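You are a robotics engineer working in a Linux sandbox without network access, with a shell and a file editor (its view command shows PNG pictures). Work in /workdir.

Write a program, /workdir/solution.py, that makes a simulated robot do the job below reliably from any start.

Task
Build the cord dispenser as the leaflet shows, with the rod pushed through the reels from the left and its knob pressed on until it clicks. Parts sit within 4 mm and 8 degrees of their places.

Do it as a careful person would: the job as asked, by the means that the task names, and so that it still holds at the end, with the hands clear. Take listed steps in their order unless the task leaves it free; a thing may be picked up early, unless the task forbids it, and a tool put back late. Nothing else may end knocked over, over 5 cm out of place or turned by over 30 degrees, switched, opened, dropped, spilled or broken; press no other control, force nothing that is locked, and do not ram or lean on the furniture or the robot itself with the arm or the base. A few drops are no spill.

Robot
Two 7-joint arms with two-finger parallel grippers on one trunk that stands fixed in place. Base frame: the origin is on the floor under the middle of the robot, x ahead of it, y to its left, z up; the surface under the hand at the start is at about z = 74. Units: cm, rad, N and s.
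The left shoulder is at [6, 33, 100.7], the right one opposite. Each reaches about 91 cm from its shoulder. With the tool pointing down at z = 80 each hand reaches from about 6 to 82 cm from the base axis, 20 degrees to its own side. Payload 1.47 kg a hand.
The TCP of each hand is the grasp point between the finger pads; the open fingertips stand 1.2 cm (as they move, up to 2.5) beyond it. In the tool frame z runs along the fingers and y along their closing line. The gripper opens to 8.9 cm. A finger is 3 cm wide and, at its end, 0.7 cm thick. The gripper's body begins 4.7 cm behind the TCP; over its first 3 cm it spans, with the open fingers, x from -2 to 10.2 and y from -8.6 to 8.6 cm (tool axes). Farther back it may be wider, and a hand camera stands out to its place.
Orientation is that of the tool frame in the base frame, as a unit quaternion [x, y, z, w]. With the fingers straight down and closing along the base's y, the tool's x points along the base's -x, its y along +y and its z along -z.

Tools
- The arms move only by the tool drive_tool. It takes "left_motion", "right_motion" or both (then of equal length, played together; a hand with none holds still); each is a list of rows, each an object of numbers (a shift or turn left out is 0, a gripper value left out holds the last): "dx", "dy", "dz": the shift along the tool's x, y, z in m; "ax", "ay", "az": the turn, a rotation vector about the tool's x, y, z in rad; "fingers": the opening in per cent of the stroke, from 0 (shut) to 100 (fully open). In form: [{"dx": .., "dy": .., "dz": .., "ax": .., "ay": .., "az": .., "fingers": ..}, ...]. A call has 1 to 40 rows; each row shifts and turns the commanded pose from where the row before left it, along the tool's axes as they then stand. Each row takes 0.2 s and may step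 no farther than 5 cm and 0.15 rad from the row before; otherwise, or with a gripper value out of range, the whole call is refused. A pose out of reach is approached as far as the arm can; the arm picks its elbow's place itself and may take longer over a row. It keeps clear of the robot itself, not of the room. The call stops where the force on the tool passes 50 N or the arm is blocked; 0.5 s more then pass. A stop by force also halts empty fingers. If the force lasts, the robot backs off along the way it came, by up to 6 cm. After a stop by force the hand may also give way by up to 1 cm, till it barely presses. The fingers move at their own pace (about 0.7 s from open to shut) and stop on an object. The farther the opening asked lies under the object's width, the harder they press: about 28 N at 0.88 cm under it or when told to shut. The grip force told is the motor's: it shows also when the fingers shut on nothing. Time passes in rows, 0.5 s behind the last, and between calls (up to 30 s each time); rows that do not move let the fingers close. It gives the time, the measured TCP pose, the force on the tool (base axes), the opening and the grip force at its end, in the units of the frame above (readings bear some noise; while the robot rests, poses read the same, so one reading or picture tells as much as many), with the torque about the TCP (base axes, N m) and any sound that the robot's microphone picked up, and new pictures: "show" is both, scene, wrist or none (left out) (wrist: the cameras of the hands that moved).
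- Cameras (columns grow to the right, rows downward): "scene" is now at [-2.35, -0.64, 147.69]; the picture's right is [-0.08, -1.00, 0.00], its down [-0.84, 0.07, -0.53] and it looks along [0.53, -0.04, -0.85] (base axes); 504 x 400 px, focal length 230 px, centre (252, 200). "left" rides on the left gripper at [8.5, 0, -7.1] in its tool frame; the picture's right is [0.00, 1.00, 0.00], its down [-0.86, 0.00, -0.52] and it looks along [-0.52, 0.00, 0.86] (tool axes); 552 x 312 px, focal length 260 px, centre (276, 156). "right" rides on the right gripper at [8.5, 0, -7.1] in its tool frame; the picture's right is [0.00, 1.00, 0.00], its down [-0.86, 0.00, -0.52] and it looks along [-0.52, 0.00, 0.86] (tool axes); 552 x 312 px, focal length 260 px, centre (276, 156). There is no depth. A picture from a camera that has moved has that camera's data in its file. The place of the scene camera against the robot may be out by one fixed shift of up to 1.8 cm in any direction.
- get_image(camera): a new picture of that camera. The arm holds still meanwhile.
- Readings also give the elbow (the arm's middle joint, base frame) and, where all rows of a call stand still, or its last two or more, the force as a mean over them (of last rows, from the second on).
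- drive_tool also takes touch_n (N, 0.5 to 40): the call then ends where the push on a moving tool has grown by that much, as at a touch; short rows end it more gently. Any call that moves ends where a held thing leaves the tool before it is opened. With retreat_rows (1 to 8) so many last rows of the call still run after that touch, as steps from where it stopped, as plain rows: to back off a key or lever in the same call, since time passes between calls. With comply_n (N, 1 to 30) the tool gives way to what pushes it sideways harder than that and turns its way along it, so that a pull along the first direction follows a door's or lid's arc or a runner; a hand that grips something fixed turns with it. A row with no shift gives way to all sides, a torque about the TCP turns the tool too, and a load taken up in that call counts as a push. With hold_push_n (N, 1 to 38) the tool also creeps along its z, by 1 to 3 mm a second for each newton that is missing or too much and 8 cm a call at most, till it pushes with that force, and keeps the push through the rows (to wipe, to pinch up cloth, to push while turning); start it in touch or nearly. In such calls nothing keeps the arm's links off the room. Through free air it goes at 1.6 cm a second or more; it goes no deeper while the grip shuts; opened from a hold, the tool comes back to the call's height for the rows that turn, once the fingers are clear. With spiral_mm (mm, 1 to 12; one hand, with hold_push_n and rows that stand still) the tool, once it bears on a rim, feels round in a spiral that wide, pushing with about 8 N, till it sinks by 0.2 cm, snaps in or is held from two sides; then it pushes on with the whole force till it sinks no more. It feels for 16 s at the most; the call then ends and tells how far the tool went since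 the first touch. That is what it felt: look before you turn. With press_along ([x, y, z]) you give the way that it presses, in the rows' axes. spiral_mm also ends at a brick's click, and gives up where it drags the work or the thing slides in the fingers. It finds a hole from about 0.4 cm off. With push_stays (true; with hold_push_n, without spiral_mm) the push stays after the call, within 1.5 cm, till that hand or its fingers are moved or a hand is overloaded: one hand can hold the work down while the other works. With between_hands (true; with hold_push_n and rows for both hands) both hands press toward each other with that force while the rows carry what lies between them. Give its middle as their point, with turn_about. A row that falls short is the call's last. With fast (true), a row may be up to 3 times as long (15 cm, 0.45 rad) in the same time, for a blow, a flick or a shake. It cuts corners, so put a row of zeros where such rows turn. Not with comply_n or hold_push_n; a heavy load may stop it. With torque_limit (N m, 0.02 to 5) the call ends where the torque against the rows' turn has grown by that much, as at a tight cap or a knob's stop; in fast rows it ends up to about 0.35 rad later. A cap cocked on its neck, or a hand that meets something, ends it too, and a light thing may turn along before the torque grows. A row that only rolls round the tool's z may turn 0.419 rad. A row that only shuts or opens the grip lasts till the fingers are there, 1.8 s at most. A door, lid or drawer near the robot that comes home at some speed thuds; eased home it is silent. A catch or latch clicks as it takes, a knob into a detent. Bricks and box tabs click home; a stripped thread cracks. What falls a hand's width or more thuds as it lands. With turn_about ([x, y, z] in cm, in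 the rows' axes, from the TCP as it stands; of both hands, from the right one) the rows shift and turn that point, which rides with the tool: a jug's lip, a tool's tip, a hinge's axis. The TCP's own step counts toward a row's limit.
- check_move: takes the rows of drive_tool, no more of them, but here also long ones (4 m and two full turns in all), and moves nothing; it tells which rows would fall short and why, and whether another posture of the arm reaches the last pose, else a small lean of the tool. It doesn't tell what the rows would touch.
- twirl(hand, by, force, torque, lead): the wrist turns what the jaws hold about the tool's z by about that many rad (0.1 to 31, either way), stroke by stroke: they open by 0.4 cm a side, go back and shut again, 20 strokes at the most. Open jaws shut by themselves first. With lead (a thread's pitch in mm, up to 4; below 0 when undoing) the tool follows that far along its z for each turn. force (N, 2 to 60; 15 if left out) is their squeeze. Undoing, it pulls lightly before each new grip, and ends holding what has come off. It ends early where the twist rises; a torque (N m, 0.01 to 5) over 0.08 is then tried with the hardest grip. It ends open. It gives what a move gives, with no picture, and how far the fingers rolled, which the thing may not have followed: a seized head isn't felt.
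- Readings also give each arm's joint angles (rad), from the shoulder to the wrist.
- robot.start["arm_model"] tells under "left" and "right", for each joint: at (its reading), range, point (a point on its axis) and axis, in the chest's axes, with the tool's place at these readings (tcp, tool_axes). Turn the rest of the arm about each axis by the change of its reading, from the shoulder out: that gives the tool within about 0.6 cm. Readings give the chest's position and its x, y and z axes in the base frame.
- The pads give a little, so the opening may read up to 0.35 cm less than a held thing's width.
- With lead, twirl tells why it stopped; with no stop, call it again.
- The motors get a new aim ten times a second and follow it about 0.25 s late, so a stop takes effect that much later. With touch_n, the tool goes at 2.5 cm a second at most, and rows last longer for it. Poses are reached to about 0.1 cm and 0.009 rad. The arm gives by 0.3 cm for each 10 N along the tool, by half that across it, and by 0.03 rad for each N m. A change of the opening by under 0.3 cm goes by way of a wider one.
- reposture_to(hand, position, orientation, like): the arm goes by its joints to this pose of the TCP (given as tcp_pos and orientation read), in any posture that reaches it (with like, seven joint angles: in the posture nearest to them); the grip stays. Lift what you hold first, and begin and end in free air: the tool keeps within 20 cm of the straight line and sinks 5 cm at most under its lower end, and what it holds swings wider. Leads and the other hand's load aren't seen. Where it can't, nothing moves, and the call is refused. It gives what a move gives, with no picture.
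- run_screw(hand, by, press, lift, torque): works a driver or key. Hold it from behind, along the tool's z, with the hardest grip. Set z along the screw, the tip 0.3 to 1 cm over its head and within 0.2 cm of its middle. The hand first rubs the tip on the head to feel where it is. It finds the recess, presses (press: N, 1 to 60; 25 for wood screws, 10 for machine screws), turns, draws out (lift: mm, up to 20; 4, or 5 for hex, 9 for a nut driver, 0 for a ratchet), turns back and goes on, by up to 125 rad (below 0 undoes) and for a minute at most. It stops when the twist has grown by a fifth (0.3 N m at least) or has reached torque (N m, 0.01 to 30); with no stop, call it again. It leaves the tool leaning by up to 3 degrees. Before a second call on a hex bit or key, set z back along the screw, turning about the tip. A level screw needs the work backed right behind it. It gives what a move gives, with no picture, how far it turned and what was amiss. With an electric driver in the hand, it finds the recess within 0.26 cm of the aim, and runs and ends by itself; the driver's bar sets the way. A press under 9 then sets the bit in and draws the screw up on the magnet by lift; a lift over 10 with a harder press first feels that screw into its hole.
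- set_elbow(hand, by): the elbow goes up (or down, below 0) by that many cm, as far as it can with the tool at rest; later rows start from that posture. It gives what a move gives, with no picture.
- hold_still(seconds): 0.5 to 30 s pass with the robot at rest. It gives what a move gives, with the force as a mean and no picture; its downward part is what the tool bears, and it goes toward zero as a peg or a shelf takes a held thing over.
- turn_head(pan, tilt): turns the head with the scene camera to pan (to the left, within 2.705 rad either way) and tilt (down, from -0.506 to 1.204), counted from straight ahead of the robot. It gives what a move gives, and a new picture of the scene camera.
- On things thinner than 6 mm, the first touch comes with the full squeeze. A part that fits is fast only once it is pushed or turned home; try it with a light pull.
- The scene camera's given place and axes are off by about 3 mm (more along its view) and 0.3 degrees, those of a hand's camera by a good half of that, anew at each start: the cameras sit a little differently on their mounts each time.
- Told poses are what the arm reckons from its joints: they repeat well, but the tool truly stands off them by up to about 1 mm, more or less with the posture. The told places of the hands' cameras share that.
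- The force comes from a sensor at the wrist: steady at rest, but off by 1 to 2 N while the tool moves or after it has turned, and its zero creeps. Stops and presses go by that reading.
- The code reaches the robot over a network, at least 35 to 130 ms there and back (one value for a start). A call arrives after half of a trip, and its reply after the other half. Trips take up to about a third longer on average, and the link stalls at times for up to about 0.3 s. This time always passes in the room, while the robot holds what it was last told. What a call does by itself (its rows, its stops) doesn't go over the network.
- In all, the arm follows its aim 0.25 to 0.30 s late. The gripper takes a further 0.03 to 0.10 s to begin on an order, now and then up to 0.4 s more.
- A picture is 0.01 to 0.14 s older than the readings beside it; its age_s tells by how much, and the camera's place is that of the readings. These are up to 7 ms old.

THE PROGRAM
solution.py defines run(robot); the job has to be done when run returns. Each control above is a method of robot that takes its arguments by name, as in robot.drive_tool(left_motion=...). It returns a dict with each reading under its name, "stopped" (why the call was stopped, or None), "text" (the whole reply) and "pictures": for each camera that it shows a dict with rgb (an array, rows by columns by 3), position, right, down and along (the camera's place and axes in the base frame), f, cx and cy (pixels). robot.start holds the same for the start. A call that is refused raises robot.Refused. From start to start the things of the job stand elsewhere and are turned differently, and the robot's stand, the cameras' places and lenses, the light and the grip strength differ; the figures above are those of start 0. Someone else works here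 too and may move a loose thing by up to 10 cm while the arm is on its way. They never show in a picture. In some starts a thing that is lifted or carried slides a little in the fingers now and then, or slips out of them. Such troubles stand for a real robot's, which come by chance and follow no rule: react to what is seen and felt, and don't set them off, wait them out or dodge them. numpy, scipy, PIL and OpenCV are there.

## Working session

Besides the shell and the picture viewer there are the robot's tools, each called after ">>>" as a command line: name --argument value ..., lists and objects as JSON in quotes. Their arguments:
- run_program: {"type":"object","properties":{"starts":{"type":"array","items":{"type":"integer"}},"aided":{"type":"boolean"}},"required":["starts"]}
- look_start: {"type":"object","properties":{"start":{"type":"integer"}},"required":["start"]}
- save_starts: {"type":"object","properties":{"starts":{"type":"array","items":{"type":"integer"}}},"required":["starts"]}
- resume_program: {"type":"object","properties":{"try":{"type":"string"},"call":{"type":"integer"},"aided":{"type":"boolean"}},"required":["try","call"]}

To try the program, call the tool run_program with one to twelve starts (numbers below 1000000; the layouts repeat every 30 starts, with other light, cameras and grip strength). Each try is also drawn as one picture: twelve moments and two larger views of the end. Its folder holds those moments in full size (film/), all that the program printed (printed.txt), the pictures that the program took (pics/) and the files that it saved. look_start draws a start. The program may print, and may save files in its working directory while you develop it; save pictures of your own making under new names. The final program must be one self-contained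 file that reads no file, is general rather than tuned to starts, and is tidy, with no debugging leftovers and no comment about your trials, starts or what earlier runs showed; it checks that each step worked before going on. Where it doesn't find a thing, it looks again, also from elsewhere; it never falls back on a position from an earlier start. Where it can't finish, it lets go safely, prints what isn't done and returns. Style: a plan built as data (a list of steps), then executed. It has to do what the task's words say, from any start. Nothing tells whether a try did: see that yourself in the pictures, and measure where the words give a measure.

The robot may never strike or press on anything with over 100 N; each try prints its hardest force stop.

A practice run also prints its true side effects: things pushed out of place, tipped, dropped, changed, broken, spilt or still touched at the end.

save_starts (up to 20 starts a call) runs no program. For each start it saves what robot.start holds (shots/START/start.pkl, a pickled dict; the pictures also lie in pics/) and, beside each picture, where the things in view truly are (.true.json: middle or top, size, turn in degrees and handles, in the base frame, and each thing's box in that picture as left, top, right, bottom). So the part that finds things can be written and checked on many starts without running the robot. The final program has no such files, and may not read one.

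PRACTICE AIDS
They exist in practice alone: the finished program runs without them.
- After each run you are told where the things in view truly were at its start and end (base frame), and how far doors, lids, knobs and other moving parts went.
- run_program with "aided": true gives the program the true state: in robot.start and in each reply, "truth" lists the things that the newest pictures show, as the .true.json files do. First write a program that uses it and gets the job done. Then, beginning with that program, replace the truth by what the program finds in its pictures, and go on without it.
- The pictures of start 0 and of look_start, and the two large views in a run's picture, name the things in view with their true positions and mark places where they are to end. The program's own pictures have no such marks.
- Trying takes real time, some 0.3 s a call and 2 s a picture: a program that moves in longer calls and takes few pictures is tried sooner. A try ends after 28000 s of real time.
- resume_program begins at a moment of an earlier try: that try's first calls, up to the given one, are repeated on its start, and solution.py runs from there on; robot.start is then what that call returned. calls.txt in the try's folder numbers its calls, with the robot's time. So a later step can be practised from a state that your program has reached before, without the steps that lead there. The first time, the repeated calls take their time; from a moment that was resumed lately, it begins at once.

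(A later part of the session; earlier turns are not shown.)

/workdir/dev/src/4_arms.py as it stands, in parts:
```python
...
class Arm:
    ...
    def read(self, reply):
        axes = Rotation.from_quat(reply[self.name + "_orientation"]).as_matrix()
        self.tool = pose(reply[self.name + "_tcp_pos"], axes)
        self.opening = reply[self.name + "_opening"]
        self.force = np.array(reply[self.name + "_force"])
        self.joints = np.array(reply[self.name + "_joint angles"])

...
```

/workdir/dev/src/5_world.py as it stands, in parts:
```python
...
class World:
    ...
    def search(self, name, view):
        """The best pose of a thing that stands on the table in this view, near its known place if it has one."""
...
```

```bash
cd /workdir; cat dev/src/2_shapes*
```

```text
# ---------------------------------------------------------------- shapes

class Block:
    """A convex solid."""

    def __init__(self, corners):
        self.corners = np.asarray(corners, float)
        planes = ConvexHull(self.corners).equations
        self.planes = planes[np.unique(planes.round(4) + 0.0, axis=0, return_index=True)[1]]
        self.middle = self.corners.mean(0)
        self.radius = np.linalg.norm(self.corners - self.middle, axis=1).max()

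    def distance(self, points):
        return (points @ self.planes[:, :3].T + self.planes[:, 3]).max(1)

    def outside(self, points):
        """How far all the points lie beyond one face."""
        return (points @ self.planes[:, :3].T + self.planes[:, 3]).min(0).max()

    def edges(self):
        on = np.abs(self.corners @ self.planes[:, :3].T + self.planes[:, 3]) < 1e-3
        return [(self.corners[i], self.corners[j]) for i, j in itertools.combinations(range(len(on)), 2)
                if (on[i] & on[j]).sum() >= 2]

    def hides(self, points, eye, skin):
        start = points @ self.planes[:, :3].T + self.planes[:, 3] + skin
        rate = (eye - points) @ self.planes[:, :3].T + 1e-12
        enter = np.where(rate < 0, -start / rate, 0).max(1)
        leave = np.where(rate > 0, -start / rate, 1).min(1)
        return np.maximum(enter, 0) < np.minimum(leave, 1)


def box(xs, ys, zs):
    return Block(list(itertools.product(xs, ys, zs)))


def both(half, middle=0.0):
    return middle - half, middle + half


def line(a, b, spacing=0.35):
    """Rows of point and tangent along a straight edge."""
    a, b = np.asarray(a, float), np.asarray(b, float)
    count = max(2, int(np.linalg.norm(b - a) / spacing))
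    share = (np.arange(count)[:, None] + 0.5) / count
    return np.hstack([a + share * (b - a), np.tile(unit(b - a), (count, 1))])


def ring(radius, z, count=0, place=np.eye(4)):
    """Rows of point and tangent along a circle round the z axis of place."""
    count = count or max(14, int(radius * 20))
    t = np.arange(count) * 2 * PI / count
    c, s, zero = np.cos(t), np.sin(t), np.zeros(count)
    return np.hstack([apply(place, np.c_[radius * c, radius * s, zero + z]), np.c_[-s, c, zero] @ place[:3, :3].T])


class Shape:
    """Blocks with sharp edges, cones (z0, r0, z1, r1) round the z axis, and further visible edges.

    paint holds the convex pieces that bear its colour, stances its poses on the table (the usual one first)
    and period the turn about its z after which it looks the same (0 if it is round).
    """

    def __init__(self, colour, blocks=(), cones=(), marks=(), paint=None, stances=(np.eye(4),), period=0.0):
        self.colour, self.cones, self.stances, self.period = colour, cones, stances, period
        edges = list(marks)
        for block in blocks:
            rows = np.vstack([line(a, b) for a, b in block.edges()])
            for other in blocks:
                if other is not block:
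                    rows = rows[other.distance(rows[:, :3]) > 0.01]
            edges.append(rows)
        self.edges = np.vstack(edges)
        self.blocks = list(blocks) + [Block(np.vstack([ring(r0, z0, 16), ring(r1, z1, 16)])[:, :3])
                                      for z0, r0, z1, r1 in cones]
        self.corners = np.vstack([block.corners for block in self.blocks])
        self.middle = (self.corners.min(0) + self.corners.max(0)) / 2
        self.radius = np.linalg.norm(self.corners - self.middle, axis=1).max()
        self.paint = paint or [block.corners for block in self.blocks]
        self.painted = ConvexHull(np.vstack(self.paint)).area / 4
        self.paint_middle = np.vstack(self.paint).mean(0)
        rim = self.edges[self.edges[:, 2] < np.vstack(self.paint)[:, 2].max() + 0.2][::4, :3]
        self.paint_probes = np.vstack([self.paint_middle, 0.8 * rim + 0.2 * self.paint_middle])

    def settled(self, place):
        """The pose at which the shape rests on the table, if it lies nearly as in one of its stances."""
        for stance in self.stances:
            sink = TABLE + stance[2, 3] - place[2, 3]
            if max(abs(sink), abs(stance[2, 2] - place[2, 2]) * self.radius) < 0.35:
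                if not self.period and abs(stance[2, 2]) < 0.5:
                    place = pose(place[:3, 3]) @ turn(Z, bearing(place)) @ pose(axes=stance[:3, :3])
                return shift(z=sink) @ place
        return place

    def laid(self, attitude, spot):
        """The pose with this attitude at which the shape touches the table, its middle over the spot."""
        x, y = spot - apply(attitude, self.middle)[:2]
        return shift(x, y, TABLE - apply(attitude, self.corners)[:, 2].min()) @ attitude

    def outline(self, eye):
        """All edges, with the cones' contours as seen from eye."""
        rows = [self.edges]
        away = max(np.hypot(eye[0], eye[1]), 1e-6)
        toward = np.array([eye[0], eye[1], 0]) / away
        for z0, r0, z1, r1 in self.cones:
            cos = (r0 + (r1 - r0) * (eye[2] - z0) / (z1 - z0)) / away
            if abs(cos) < 1:
                for side in (1, -1):
                    out = cos * toward + side * np.sqrt(1 - cos * cos) * np.cross(Z, toward)
                    rows.append(line(z0 * Z + r0 * out, z1 * Z + r1 * out, 0.25))
        return np.vstack(rows)


# The base's x points to its right, y to its back and z up from the table.
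AXLE_Y, AXLE_Z = 1.15, 4.9
BEVEL_Z, FLOOR_Z, WALL_X, WALL_Z, RAIL_Y, RAIL_Z = 1.4, 1.6, 7.0, 6.2, 3.7, 3.3
SLOT_X, BAY_X, PIN_X, PIN_Y = 2.15, 4.27, 6.4, -4.25
REEL_R, REEL_W, REEL_Z = 2.8, 3.0, 4.6
ROD_LENGTH, KNOB_R, KNOB_LENGTH = 15.6, 1.1, 2.2
ALONG_AXLE = shift(0, AXLE_Y, AXLE_Z) @ turn(Y, PI / 2)
UPRIGHT = np.eye(4)


def base_shape():
    blocks, marks = [box(both(8.5), both(5.65), (0.15, BEVEL_Z))], []
    for s in (1, -1):
        blocks.append(box((6 * s, WALL_X * s), both(RAIL_Y, AXLE_Y), (BEVEL_Z, WALL_Z)))
        blocks.append(box(both(6), (AXLE_Y + 2.9 * s, AXLE_Y + RAIL_Y * s), (BEVEL_Z, RAIL_Z)))
        for span in ((-6, -SLOT_X - 0.44), both(SLOT_X - 0.44), (SLOT_X + 0.44, 6)):
            blocks.append(Block([(x, AXLE_Y + y * s, z) for x in span
                                 for y, z in ((0.97, 1.48), (2.9, 1.48), (2.9, RAIL_Z))]))
        marks += [ring(0.54, 6 * s, place=ALONG_AXLE), ring(0.68, WALL_X * s, place=ALONG_AXLE)]
    return Shape("wood", blocks, marks=marks, period=2 * PI)


def divider_shape():
    spans = (((-2.85, -0.8), 3.7), ((-0.8, 0.8), 2.3), ((0.8, 2.85), 3.7))
    return Shape("teal", [box(both(0.4), ys, (0, top)) for ys, top in spans],
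                 stances=[UPRIGHT, shift(z=0.4) @ turn(Y, PI / 2)], period=PI)


def comb_shape():
    teeth = [box((a * s, b * s), both(0.8), (2, 3)) for a, b in ((0.3, 3.95), (4.55, 5.5)) for s in (1, -1)]
    holes = [ring(0.34, z, place=shift(PIN_X * s)) for s in (1, -1) for z in (0, 2)]
    return Shape("teal", [box(both(7.4), both(0.8), (0, 2))] + teeth, marks=holes,
                 stances=[UPRIGHT, shift(z=0.8) @ turn(X, PI / 2)], period=PI)


def reel_shape(colour):
    half, inner = REEL_W / 2, REEL_W / 2 - 0.23
    faces = [ring(r, z) for r in (REEL_R, 2.4, 1.1, 0.76) for z in both(half)]
    faces += [ring(r, z) for r in (REEL_R, 2.6) for z in both(inner)]
    cones = [(-half, REEL_R, -inner, REEL_R), (-inner, 2.6, inner, 2.6), (inner, REEL_R, half, REEL_R)]
    paint = [np.vstack([ring(2.5, z, 16) for z in both(half - 0.1)])[:, :3]]
    return Shape(colour, cones=cones, marks=faces, paint=paint, stances=[shift(z=half)])


def knob_shape(cones, marks, stances, radius=KNOB_R, length=KNOB_LENGTH, bevel=0.35):
    """The knob and the rod's head have their open face at z = 0 and their closed end below it."""
    own = [(-length, radius - 0.28, bevel - length, radius), (bevel - length, radius, 0, radius)]
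    rims = [ring(radius - 0.28, -length), ring(radius, bevel - length), ring(radius, 0)]
    return Shape("brown", cones=own + cones, marks=rims + marks, paint=[np.vstack(rims)[:, :3]], stances=stances)


def leaflet_print():
    """Points on the leaflet's leaning sheet, and for each whether a strongly coloured drawing covers it."""
    drawings = (((-19, -11), (16.5, 21)), ((-7.5, -2.5), (17.5, 22.5)), ((2, 7.5), (19.2, 22.5)),
                ((-14.7, -12.6), (4.8, 7)), ((-12.6, -10.4), (11.4, 13.4)), ((-7.2, -1), (4.9, 7.3)),
                ((1.3, 9.2), (4.3, 9.2)), ((11, 19.5), (3.6, 9.2)))
    grid = list(itertools.product(np.arange(-22, 23, 1.7), np.arange(0.5, 24, 1.7)))
    drawn = [any(a < u < b and c < v < d for (a, b), (c, d) in drawings) for u, v in grid]
    return apply(shift(0, -9.15, 0.68) @ turn(X, 1.05), [(u, v, 0) for u, v in grid]), np.array(drawn)


def leaflet_shape():
    section = ((-10.3, 0), (-10.3, 1), (4.8, 27.5), (6.5, 27.5), (10, 0))
    return Shape("print", [Block([(x, y, z) for x in both(22) for y, z in section])], period=2 * PI)


SHAPES = {
    "base": base_shape(),
    "red reel": reel_shape("red"),
    "yellow reel": reel_shape("yellow"),
    "blue reel": reel_shape("blue"),
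    "yellow case": Shape("yellow", [box(both(3.8), both(2.3), (0, 1.7))], period=PI),
    "green case": Shape("green", [box(both(3.8), both(2.3), (0, 1.7))], period=PI),
    "comb": comb_shape(),
    "rest": Shape("brown", [box(both(7.5), both(5.5), (0, 0.8))], period=2 * PI),
    "first divider": divider_shape(),
    "second divider": divider_shape(),
    "rod": knob_shape([(0, 0.49, ROD_LENGTH - 0.7, 0.49), (ROD_LENGTH - 0.7, 0.49, ROD_LENGTH, 0.18)],
                      [ring(0.18, ROD_LENGTH, 8)], [shift(z=KNOB_R) @ turn(Y, PI / 2 + 0.04)]),
    "knob": knob_shape([], [ring(0.52, 0)], [DOWN, shift(z=KNOB_R) @ turn(Y, PI / 2)]),
    "leaflet": leaflet_shape(),
}
ROD_HEAD = knob_shape([], [], [], radius=1.07, length=2.15, bevel=0.3)
ON_REST = {"first divider": shift(3.5, -2.27, 0.8), "second divider": shift(-3.5, -2.27, 0.8),
           "rod": shift(-7.9, 3.7, 2.7) @ turn(Y, PI / 2)}
```

```bash
cd /workdir; cat > /tmp/slips.py <<'E'
import re,glob
for f in sorted(glob.glob('runs/0*_start*/dev.log')):
    L=open(f).read().split('\n'); run=f.split('/')[1]
    step=''
    for i,l in enumerate(L):
        if l.startswith('=== step'): step=l[4:40]
        if 'left the tool' in l:
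            p=re.search(r'p\[(.*?)\]',l).group(1)
            prev=[re.search(r'#\d+ t(\S+) .*?p\[(.*?)\]',x).groups() for x in L[max(0,i-8):i] if x.startswith('#') and 'p[' in x][-2:]
            nxt=[x.strip()[:90] for x in L[i:i+150] if re.match(r'\s+(locate|search) ',x) and 'err[' in x and max(abs(float(v)) for v in re.search(r'err\[(.*?)\]',x).group(1).split())<1.2 and ('locate' in x)][:1]
            print(run,step,'| at',' '.join(p.split()),'|',[ ' '.join(b.split()) for a,b in prev][-1:],nxt)
E
python /tmp/slips.py; ls runs | wc -l
```

```text
010_start0  | at 52.71 -3.28 86.91 | ['52.48 -3.38 82.6'] []
015_start1  | at 53.94 0.65 81.54 | ['53.96 0.62 86.88'] []
016_start1  | at 53.49 -0.7 87.84 | ['50.51 -12.58 91.39'] []
016_start3  | at 45.54 -1.1 88. | ['41.61 -12.22 91.62'] []
020_start1 step 2 first divider in its slot (af | at 50.75 -20.17 93.3 | ['53.97 -1.55 86.99'] ['locate first divider 0.84 at [53.98 -1.55 77.47] up [0.   0.04 1.  ] err[0.08 0.05 0.07] c']
020_start3 step 9 knob on the rod (after call 4 | at 44.66 -18.79 80.39 | ['35.82 -6.73 91.51'] ['locate knob 0.78 at [ 49.43 -19.06  74.94] up [-0.99 -0.09 -0.06] err[ 0.03  0.04 -0.16] c']
022_start9 step 1 base standing with its pins t | at 55.74 1.71 82.13 | ['60. 1.16 80.08'] []
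023_start16 step 1 base standing with its pins t | at 45.5 -3.29 80.66 | ['45.64 -3.27 82.06'] []
023_start9 step 11 comb on its pins (after call | at 42.74 18.21 81.92 | ['42.7 18.35 80.78'] ['locate comb 0.88 at [43.16 18.48 75.44] up [0.01 0.02 1.  ] err[-0.04 -0.02 -0.06] cpu 0.7']
024_start19 step 1 base standing with its pins t | at 45.18 -9.66 81.99 | ['44.79 -9.24 80.1'] []
026_start26 step 11 comb on its pins (after call | at 35.07 2.74 87.39 | ['28.3 4.44 80.82'] ['locate comb 0.74 at [31.63  4.5  75.58] up [-0.01  0.01  1.  ] err[0.03 0.1  0.08] cpu 1.0']
026_start26 step 11 comb on its pins (after call | at 37.96 1.71 87.45 | ['31.58 4.45 80.75'] ['locate comb 0.71 at [33.9   3.38 75.62] up [-0.02  0.08  1.  ] err[ 0.1  -0.02  0.12] cpu ']
026_start29 step 9 knob on the rod (after call 2 | at 45.63 -15.78 86.36 | ['43.77 -18.24 79.76'] ['locate knob 0.63 at [30.64 -8.18 74.68] up [-0.99 -0.13  0.03] err[-0.16  0.02 -0.42] cpu ']
029_start36 step 11 comb on its pins (after call | at 42.57 12.5 87.16 | ['32.72 4.52 80.84'] ['locate comb 0.72 at [36.36  7.4  75.38] up [ 0.02 -0.13  0.99] err[-0.04 -0.1  -0.12] cpu ']
029_start37 step 9 knob on the rod (after call 2 | at 52.4 -15.35 86.38 | ['52.55 -16.48 79.7'] ['locate knob 0.69 at [ 52.17 -30.28  74.81] up [-1.    0.02  0.07] err[-0.03 -0.18 -0.29] c']
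029_start39 step 9 knob on the rod (after call 2 | at 54.97 -19.7 86.16 | ['54.5 -25.75 79.67'] ['locate knob 0.77 at [ 66.6  -23.59  74.93] up [-1.   -0.03  0.05] err[-0.   -0.09 -0.17] c']
029_start43 step 11 comb on its pins (after call | at 55.86 -2.72 87.22 | ['55.91 -2.7 87.22'] ['locate comb 0.89 at [53.27 -0.21 74.98] up [-0.    1.    0.08] err[0.17 0.09 0.18] cpu 1.3']
032_start19 step 1 base standing with its pins t | at 45.48 -10.04 82.04 | ['44.72 -9.28 80.13'] []
032_start3 step 2 first divider in its slot (af | at 41.11 9.39 86.13 | ['39.2 16.55 81.64'] ['locate first divider 0.78 at [39.17 16.52 77.18] up [0.07 0.   1.  ] err[-0.13  0.02  0.58']
032_start3 step 9 knob on the rod (after call 2 | at 45.14 -17.37 85.32 | ['45.23 -17.41 85.38'] []
032_start43 step 9 knob on the rod (after call 2 | at 56.42 -16.53 86.19 | ['68.53 -25.96 79.75'] ['locate knob 0.91 at [ 46.68 -17.11  75.08] up [ 0.01 -0.03  1.  ] err[ 0.08 -0.01 -0.02] c']
114
```

```bash
cd /workdir; cat dev/src/4_arms*; cat dev/off.py dev/resume.py dev/build.sh
```

```text
# ---------------------------------------------------------------- arms

STROKE = 8.88
ELBOW_LEFTMOST = 38.0
HAND_BLOCKS = [box((2, 10.3), both(4.6), (-11, -4.7)), box(both(3.9), both(5.5), (-16, -9)),
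               box(both(5), both(5), (-32, -16))]


@functools.cache
def hand_blocks(opening):
    return finger_blocks(opening) + HAND_BLOCKS


class Arm:
    """One arm: its joints, its latest readings, the pose that it aims at and its camera's mount."""

    def __init__(self, name, start):
        model = start["arm_model"][name]
        chest = pose(start["chest position"], Rotation.from_matrix(np.transpose(start["chest axes"])).as_matrix())
        self.name, self.side = name, 1 if name == "left" else -1
        self.zero, self.limits = np.array(model["at"]), np.array(model["range"])
        self.points = apply(chest, model["point"])
        self.axes = np.array([unit(axis) for axis in model["axis"]]) @ chest[:3, :3].T
        self.home = chest @ pose(model["tcp"], Rotation.from_matrix(np.transpose(model["tool_axes"])).as_matrix())
        self.mount = CAMERA_MOUNT
        self.read(start)
        self.aim = self.tool

    def read(self, reply):
        axes = Rotation.from_quat(reply[self.name + "_orientation"]).as_matrix()
        self.tool = pose(reply[self.name + "_tcp_pos"], axes)
        self.opening = reply[self.name + "_opening"]
        self.force = np.array(reply[self.name + "_force"])
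        self.joints = np.array(reply[self.name + "_joint angles"])

    def chain(self, joints):
        """The tool's pose, and each joint's point and axis."""
        link, points, axes = np.eye(4), [], []
        for point, axis, change in zip(self.points, self.axes, joints - self.zero):
            points.append(apply(link, point))
            axes.append(link[:3, :3] @ axis)
            spin = cv2.Rodrigues(axis * change)[0]
            link = link @ pose(point - spin @ point, spin)
        return link @ self.home, np.array(points), np.array(axes)

    def solve_from(self, goal, joints):
        for step in range(45):
            tool, points, axes = self.chain(joints)
            error = np.r_[(goal[:3, 3] - tool[:3, 3]) / 30, tool[:3, :3] @ turn_between(tool, goal)]
            jacobian = np.vstack([np.cross(axes, tool[:3, 3] - points).T / 30, axes.T])
            solver = jacobian.T @ np.linalg.inv(jacobian @ jacobian.T + 1e-3 * np.eye(6))
            upright = -0.4 * joints[2] * np.eye(7)[2] * (step < 35)
            change = solver @ error + upright - solver @ jacobian @ upright
            if np.abs(change).max() < 2e-3:
                break
            joints = np.clip(joints + change * min(1, 0.5 / np.abs(change).max()),
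                             self.limits[:, 0] + 0.1, self.limits[:, 1] - 0.1)
        return joints if np.linalg.norm(error) < 0.01 else None

    def solve(self, goal):
        """Joint angles that reach the pose with the elbow up and clear of the wall, or None."""
        reach = goal[:3, 3] - 27 * goal[:3, 2] - self.points[1]
        swing = np.arctan2(reach[1], reach[0])
        roll = wrap(heading(goal @ DOWN) - swing - PI)
        for last in (self.side * roll, 2, -2):
            joints = self.solve_from(goal, np.array([-self.side * swing, 0, 0, 2.2, 0, 1.0, last]))
            if joints is not None and abs(joints[2]) < 0.5 and self.chain(joints)[1][3, 1] < ELBOW_LEFTMOST:
                return joints
        return None


def path_through(start, waypoints, step, spin):
    path = [start]
    for goal in waypoints:
        last = path[-1]
        count = int(np.ceil(max(gap(last, goal) / step, angle(last, goal) / spin, 1e-3)))
        path += [blend(last, goal, (k + 1) / count) for k in range(count)]
    return path


def row_between(a, b, opening=None):
    values = np.r_[apply(inverse(a), b[:3, 3]) / 100, turn_between(a, b)]
    row = {key: float(value) for key, value in zip(("dx", "dy", "dz", "ax", "ay", "az"), values)}
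    if opening is not None:
        row["fingers"] = float(np.clip(100 * opening / STROKE, 0, 100))
    return row


class Body:
    """The robot's controls, with poses in place of rows."""

    def __init__(self, robot):
        self.robot, self.sounds = robot, []
        self.left, self.right = self.arms = Arm("left", robot.start), Arm("right", robot.start)

    def other(self, arm):
        return self.right if arm is self.left else self.left

    def call(self, control, **arguments):
        try:
            reply = getattr(self.robot, control)(**arguments)
        except self.robot.Refused as refusal:
            raise Trouble(f"the robot refused {control}: {refusal}")
        for arm in self.arms:
            arm.read(reply)
        self.sounds.append(str(reply.get("heard", "")))
        return reply

    def drive(self, arm, waypoints, step=4.0, opening=None, still=0, **options):
        """Moves the tool in straight lines through the waypoints and gives the last reply."""
        path = path_through(arm.aim, waypoints, step, 0.14)
        path += path[-1:] * still
        while True:
            part, path = path[:41], path[40:]
            rows = [row_between(a, b, opening) for a, b in zip(part, part[1:])]
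            reply = self.call("drive_tool", **{arm.name + "_motion": rows}, **options)
            arm.aim = self.held_to_readings(arm, part[-1])
            for hand in self.arms if reply["stopped"] else ():
                hand.aim = hand.tool
            if "left the tool" in (reply["stopped"] or ""):
                raise Trouble("a part slipped out of the fingers")
            if "passed its limit" in (reply["stopped"] or ""):
                raise Trouble(f"the {arm.name} hand ran into something")
            if reply["stopped"] or len(path) < 2:
                return reply

    @staticmethod
    def held_to_readings(arm, aim):
        """The tool comes to rest within half a millimetre of its aim, so a larger gap corrects the aim."""
        offset = np.clip(aim[:3, 3] - arm.tool[:3, 3], -0.06, 0.06)
        twist = np.clip(turn_between(arm.tool, aim), -0.006, 0.006)
        return pose(offset) @ arm.tool @ turn(twist)

    def move(self, arm, *waypoints, **options):
        """A move through free air, which has to arrive."""
        reply = self.drive(arm, waypoints, **options)
        if reply["stopped"] or not alike(arm.tool, waypoints[-1], 1, 0.06):
            raise Trouble(f"the {arm.name} hand did not get through ({reply['stopped'] or 'out of reach'})")
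        return reply

    def reposture(self, arm, goal, joints):
        self.call("reposture_to", hand=arm.name, position=goal[:3, 3].tolist(), like=joints.tolist(),
                  orientation=Rotation.from_matrix(goal[:3, :3]).as_quat().tolist())
        arm.aim = self.held_to_readings(arm, goal)

    def set_fingers(self, arm, opening):
        return self.drive(arm, [arm.aim], opening=opening, still=1)
import sys, pickle, json, glob, types, time
exec(''.join(open(f).read() for f in sorted(glob.glob('/workdir/dev/src/*.py'))))
np.set_printoptions(precision=2, suppress=True, linewidth=200)
NM = {'base': 'dispenser base', 'red reel': 'red cord reel', 'yellow reel': 'yellow cord reel', 'blue reel': 'blue cord reel', 'comb': 'cord comb',
       'rest': 'parts rest', 'knob': 'rod knob', 'rod': 'reel rod', 'first divider': 'divider', 'second divider': 'divider', 'leaflet': 'leaflet',
       'yellow case': 'yellow sample case', 'green case': 'green sample case'}
@functools.cache
def raws(run): return pickle.load(open(glob.glob(f'/workdir/runs/{run}*/views.pkl')[0], 'rb'))
def load(run, n):
    r = raws(run)[n - 1]; job = Job(types.SimpleNamespace(start=pickle.load(open('/workdir/shots/0/start.pkl', 'rb'))))
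    arms = {a.name: a for a in job.body.arms}
    for a in job.body.arms:
        a.tool, a.opening = r['arms'][a.name]; a.aim = a.tool
        ms = [x['mount'] for x in raws(run)[:n + 1] if x['arm'] == a.name]
        if ms: a.mount = ms[-1]
    job.world.things = {k: (arms.get(h, h), l) for k, (h, l) in r['things'].items()}
    job.world.wall = r.get('wall', 45); job.grip = {k: Grip(*g) for k, g in r.get('grip', {}).items()}
    job.truth = r['truth']
    return job, job.world.view(arms[r['arm']], r['picture']), arms[r['arm']]
def err(job, name, place):
    ts = [t for t in job.truth if t['name'] == NM.get(name)]
    return min((apply(place, SHAPES[name].middle) - t['centre'] for t in ts), key=np.linalg.norm) if ts else None
def overlay(v, items, k=3, crop=None, others=()):
    im = cv2.resize(v.rgb, None, fx=k, fy=k, interpolation=cv2.INTER_CUBIC)
    for name, p in items:
        rows = visible_edges(SHAPES[name], p, v, [(q, SHAPES[o].blocks) for o, q in items if o != name] + list(others))
        for x, y in (v.project(apply(p, rows[:, :3])) + 0.5) * k: cv2.circle(im, (int(x * 8), int(y * 8)), 10, (0, 255, 0), -1, cv2.LINE_AA, 3)
    if crop is not None:
        c = (v.project(crop[0][None])[0] * k).astype(int); r = int(crop[1] * k); im = np.pad(im, ((r, r), (r, r), (0, 0)))[c[1]:c[1] + 2 * r, c[0]:c[0] + 2 * r]
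    return np.ascontiguousarray(im[::-1, ::-1, ::-1])
"""resume.py RUN CALL [STOP [first-code]]: builds solution.py to resume RUN after CALL."""
import sys, glob, pickle, base64, subprocess
run, call = glob.glob(f'/workdir/runs/{sys.argv[1]}*')[0], int(sys.argv[2])
snap = pickle.load(open(run + '/snaps.pkl', 'rb'))[call]
step = snap['step']
r = dict(snap=snap, call=call, step=step, stop=int(sys.argv[3]) if len(sys.argv) > 3 else None, first=sys.argv[4] if len(sys.argv) > 4 else None)
open('/tmp/resume_data.py', 'w').write(f"\nimport pickle, base64\nRESUME = pickle.loads(base64.b64decode({base64.b64encode(pickle.dumps(r))!r}))\n")
subprocess.run(['/workdir/dev/build.sh', '/tmp/resume_data.py', 'dev/hooks.py']); print(run, call, step)
#!/bin/bash
# build.sh [extra files...]
cd /workdir && cat dev/src/*.py "$@" > solution.py && python -c "import ast;ast.parse(open('/workdir/solution.py').read())" && wc -l solution.py
```

```bash
cd /workdir; for f in runs/0{29,31,32}_start*/dev.log; do echo "$(basename $(dirname $f)) $(awk '/^> line_up knob/{f=1;next} f&&/^> |view/{f=0; printf " || "} f&&/^#/{if($4=="r"){match($0,/p\[[^]]*\]/); p=substr($0,RSTART,RLENGTH); gsub(/ +/," ",p); match($0,/q3=[^ ]* q7=[^ ]*/); printf "%s %s %s %s; ", $3,$5,p,substr($0,RSTART,RLENGTH)}}' $f)"; done | cut -c1-250
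```

```text
029_start34 drive n20 p[ 46.99 -10.88 85.31] q3=0.04 q7=-2.57; drive n2 p[ 46.9 -10.91 84.18] q3=0.04 q7=-2.60;  || 
029_start36 drive n21 p[47.95 -2.37 85.31] q3=-0.00 q7=-2.54; drive n2 p[47.89 -2.4 84.12] q3=0.00 q7=-2.56;  || 
029_start37 drive n25 p[ 52.4 -15.35 86.38] q3=0.04 q7=-1.94;  || drive n32 p[ 52.05 -12.31 85.58] q3=-0.29 q7=1.92; drive n2 p[ 52.04 -12.29 85.6 ] q3=-0.29 q7=1.92;  || 
029_start39 drive n20 p[ 54.97 -19.7 86.16] q3=0.39 q7=-0.88;  || drive n14 p[55.3 -9.51 85.67] q3=-0.22 q7=1.95; drive n2 p[55.32 -9.51 85.57] q3=-0.21 q7=1.95;  || 
029_start40 drive n23 p[ 45.93 -12.38 85.35] q3=-0.24 q7=-2.59; drive n2 p[ 45.84 -12.37 84.09] q3=-0.23 q7=-2.63;  || 
029_start41 drive n20 p[ 54.18 -11.09 85.22] q3=0.53 q7=-2.41; repos n0 p[ 54.18 -11.02 85.28] q3=0.03 q7=-2.47; drive n2 p[ 54.17 -11.11 84.18] q3=0.04 q7=-2.49;  || 
029_start43 drive n28 p[ 58.27 -17.77 85.35] q3=0.37 q7=-2.43; drive n2 p[ 58.29 -17.79 84.2 ] q3=0.36 q7=-2.44;  || 
029_start44 drive n20 p[ 42.43 -11.08 85.39] q3=0.18 q7=-2.59; drive n2 p[ 42.51 -11.13 84.15] q3=0.18 q7=-2.62;  || 
029_start48 drive n24 p[50.65 -8.25 85.45] q3=-0.02 q7=-2.55; drive n2 p[50.63 -8.23 84.24] q3=-0.02 q7=-2.58;  || 
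029_start49 drive n23 p[ 46.43 -24.24 85.29] q3=0.06 q7=-2.60; drive n2 p[ 46.39 -24.21 84.18] q3=0.06 q7=-2.62;  || 
029_start75 drive n20 p[ 52.93 -13.14 85.31] q3=0.92 q7=-2.25; repos n0 p[ 52.86 -13.06 85.32] q3=-0.01 q7=-2.48; drive n2 p[ 52.88 -13.09 84.12] q3=0.00 q7=-2.50;  || 
029_start88 drive n19 p[47.8 -8.62 85.29] q3=-0.06 q7=-2.55; drive n2 p[47.67 -8.59 84.07] q3=-0.10 q7=-2.58;  || 
031_start50 drive n22 p[54.29 -7.72 85.31] q3=0.14 q7=-2.45; drive n2 p[54.19 -7.71 84.22] q3=0.10 q7=-2.48;  || 
031_start51 drive n20 p[ 56.19 -11.08 85.3 ] q3=0.10 q7=-2.48; drive n2 p[ 56.14 -11.03 84.06] q3=0.10 q7=-2.51;  || 
031_start52 drive n22 p[ 46.87 -12.14 85.38] q3=0.32 q7=-2.57; drive n2 p[ 46.88 -12.14 84.26] q3=0.31 q7=-2.60;  || 
031_start53 drive n22 p[ 49.68 -12.83 85.37] q3=0.73 q7=-2.46; repos n0 p[ 49.7 -12.97 85.35] q3=0.01 q7=-2.54; drive n2 p[ 49.62 -13.01 84.12] q3=0.01 q7=-2.57;  || 
031_start54 drive n19 p[52.94 -5.74 85.19] q3=-0.02 q7=-2.45; drive n2 p[52.93 -5.72 84.04] q3=-0.02 q7=-2.48;  || 
031_start55 drive n20 p[ 58.98 -20.24 85.3 ] q3=0.41 q7=-2.35; drive n2 p[ 58.94 -20.25 84.08] q3=0.40 q7=-2.37;  || 
031_start56 drive n23 p[ 48.89 -15.45 85.27] q3=0.14 q7=-2.55; drive n2 p[ 48.92 -15.47 84.16] q3=0.14 q7=-2.57;  || 
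031_start57 drive n21 p[ 40.96 -13.57 85.31] q3=0.30 q7=-2.66; drive n2 p[ 40.89 -13.53 84.16] q3=0.30 q7=-2.70;  || 
031_start59 drive n22 p[ 46.23 -15.18 85.27] q3=0.20 q7=-2.57; drive n2 p[ 46.2 -15.19 84.17] q3=0.20 q7=-2.61;  || 
031_start60 drive n20 p[ 55.1 -18. 85.36] q3=0.65 q7=-2.35; repos n0 p[ 55.16 -18.03 85.43] q3=0.03 q7=-2.46; drive n2 p[ 55.1 -17.99 84.16] q3=0.04 q7=-2.48;  || 
031_start61 drive n19 p[ 53.97 -14.33 85.26] q3=0.72 q7=-2.37; repos n0 p[ 54.03 -14.4 85.3 ] q3=0.01 q7=-2.48; drive n2 p[ 54.01 -14.34 84.13] q3=0.02 q7=-2.50;  || 
031_start62 drive n18 p[57.27 -8.39 85.26] q3=0.75 q7=-2.33; repos n0 p[57.27 -8.37 85.35] q3=0.02 q7=-2.42; drive n2 p[57.29 -8.43 84.23] q3=0.03 q7=-2.44;  || 
032_start0 drive n23 p[ 54.62 -18.22 85.34] q3=0.29 q7=-2.45; drive n2 p[ 54.54 -18.31 84.12] q3=0.29 q7=-2.48;  || 
032_start1 drive n18 p[ 54.07 -14.3 85.32] q3=0.56 q7=-2.42; repos n0 p[ 54.14 -14.37 85.34] q3=0.02 q7=-2.48; drive n2 p[ 54.01 -14.38 84.23] q3=0.02 q7=-2.50;  || 
032_start19 drive n29 p[ 45.42 -25.33 85.3 ] q3=0.13 q7=-2.60; drive n2 p[ 45.34 -25.34 84.15] q3=0.13 q7=-2.62;  || 
032_start26 drive n25 p[ 49.23 -15.33 85.26] q3=0.23 q7=-2.54; drive n2 p[ 49.23 -15.26 84.12] q3=0.23 q7=-2.56;  || 
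032_start29 drive n22 p[ 46.57 -14.8 85.24] q3=0.39 q7=-2.55; drive n2 p[ 46.58 -14.8 84.12] q3=0.38 q7=-2.58;  || 
032_start3 drive n20 p[ 45.23 -17.41 85.38] q3=0.44 q7=-2.58; drive n2 p[ 45.14 -17.37 85.32] q3=0.44 q7=-2.58;  || 
032_start36 drive n21 p[47.98 -2.34 85.28] q3=0.16 q7=-2.54; drive n2 p[47.96 -2.31 84.11] q3=0.16 q7=-2.57;  || 
032_start37 drive n26 p[ 52.09 -14.17 85.29] q3=0.15 q7=-2.50; drive n2 p[ 52.06 -14.15 84.16] q3=0.15 q7=-2.52;  || 
032_start39 drive n21 p[ 55.49 -11.04 85.31] q3=0.53 q7=-2.40; repos n0 p[ 55.51 -11.06 85.36] q3=0.03 q7=-2.44; drive n2 p[ 55.53 -11.05 84.19] q3=0.04 q7=-2.47;  || 
032_start43 drive n28 p[ 56.42 -16.53 86.19] q3=0.17 q7=-1.71;  || drive n11 p[ 58.46 -16.58 85.6 ] q3=-0.32 q7=1.97; drive n2 p[ 58.49 -16.64 85.47] q3=-0.32 q7=1.96;  || 
032_start63 drive n22 p[ 44.88 -17.97 85.31] q3=1.20 q7=-2.40; repos n0 p[ 44.92 -17.96 85.31] q3=0.03 q7=-2.61; drive n2 p[ 44.87 -17.95 84.06] q3=0.03 q7=-2.64;  || 
032_start64 drive n20 p[ 47.01 -11.02 85.29] q3=0.36 q7=-2.57; drive n2 p[ 46.87 -11.02 84.15] q3=0.36 q7=-2.60;  || 
```

```bash
cd /workdir; cat dev/elb.py | head -30; grep -l set_elbow runs/*/solution.py | head -3; sed -n 1,200p dev/hooks.py | wc
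```

```text
import pickle,glob,numpy as np,json,sys
np.set_printoptions(precision=1,suppress=True,linewidth=200)
for d in sorted(glob.glob('runs/02[2-9]*')+glob.glob('runs/018*')+glob.glob('runs/0[3-9]*')):
    try: calls=pickle.load(open(d+'/calls.pkl','rb')); sn=pickle.load(open(d+'/snaps.pkl','rb'))
    except Exception as e: continue
    wall=sn[max(sn)]['wall']
    E=np.array([c[2]['left_elbow'] for c in calls])
    i=E[:,1].argmax()
    print(d,'wall %.1f'%wall,'max elbow',E[i],'tcp',np.array(calls[i][2]['left_tcp_pos']),'min x',E[:,0].min(), 'minz', E[:,2].min())
    for c in calls:
        if 'blocked' in (c[2]['stopped'] or ''): print('   BLOCKED',c[2]['left_elbow'],c[2]['left_tcp_pos'],c[2]['left_joint angles'],c[2]['stopped'][:100])
    182    1484   11696
```

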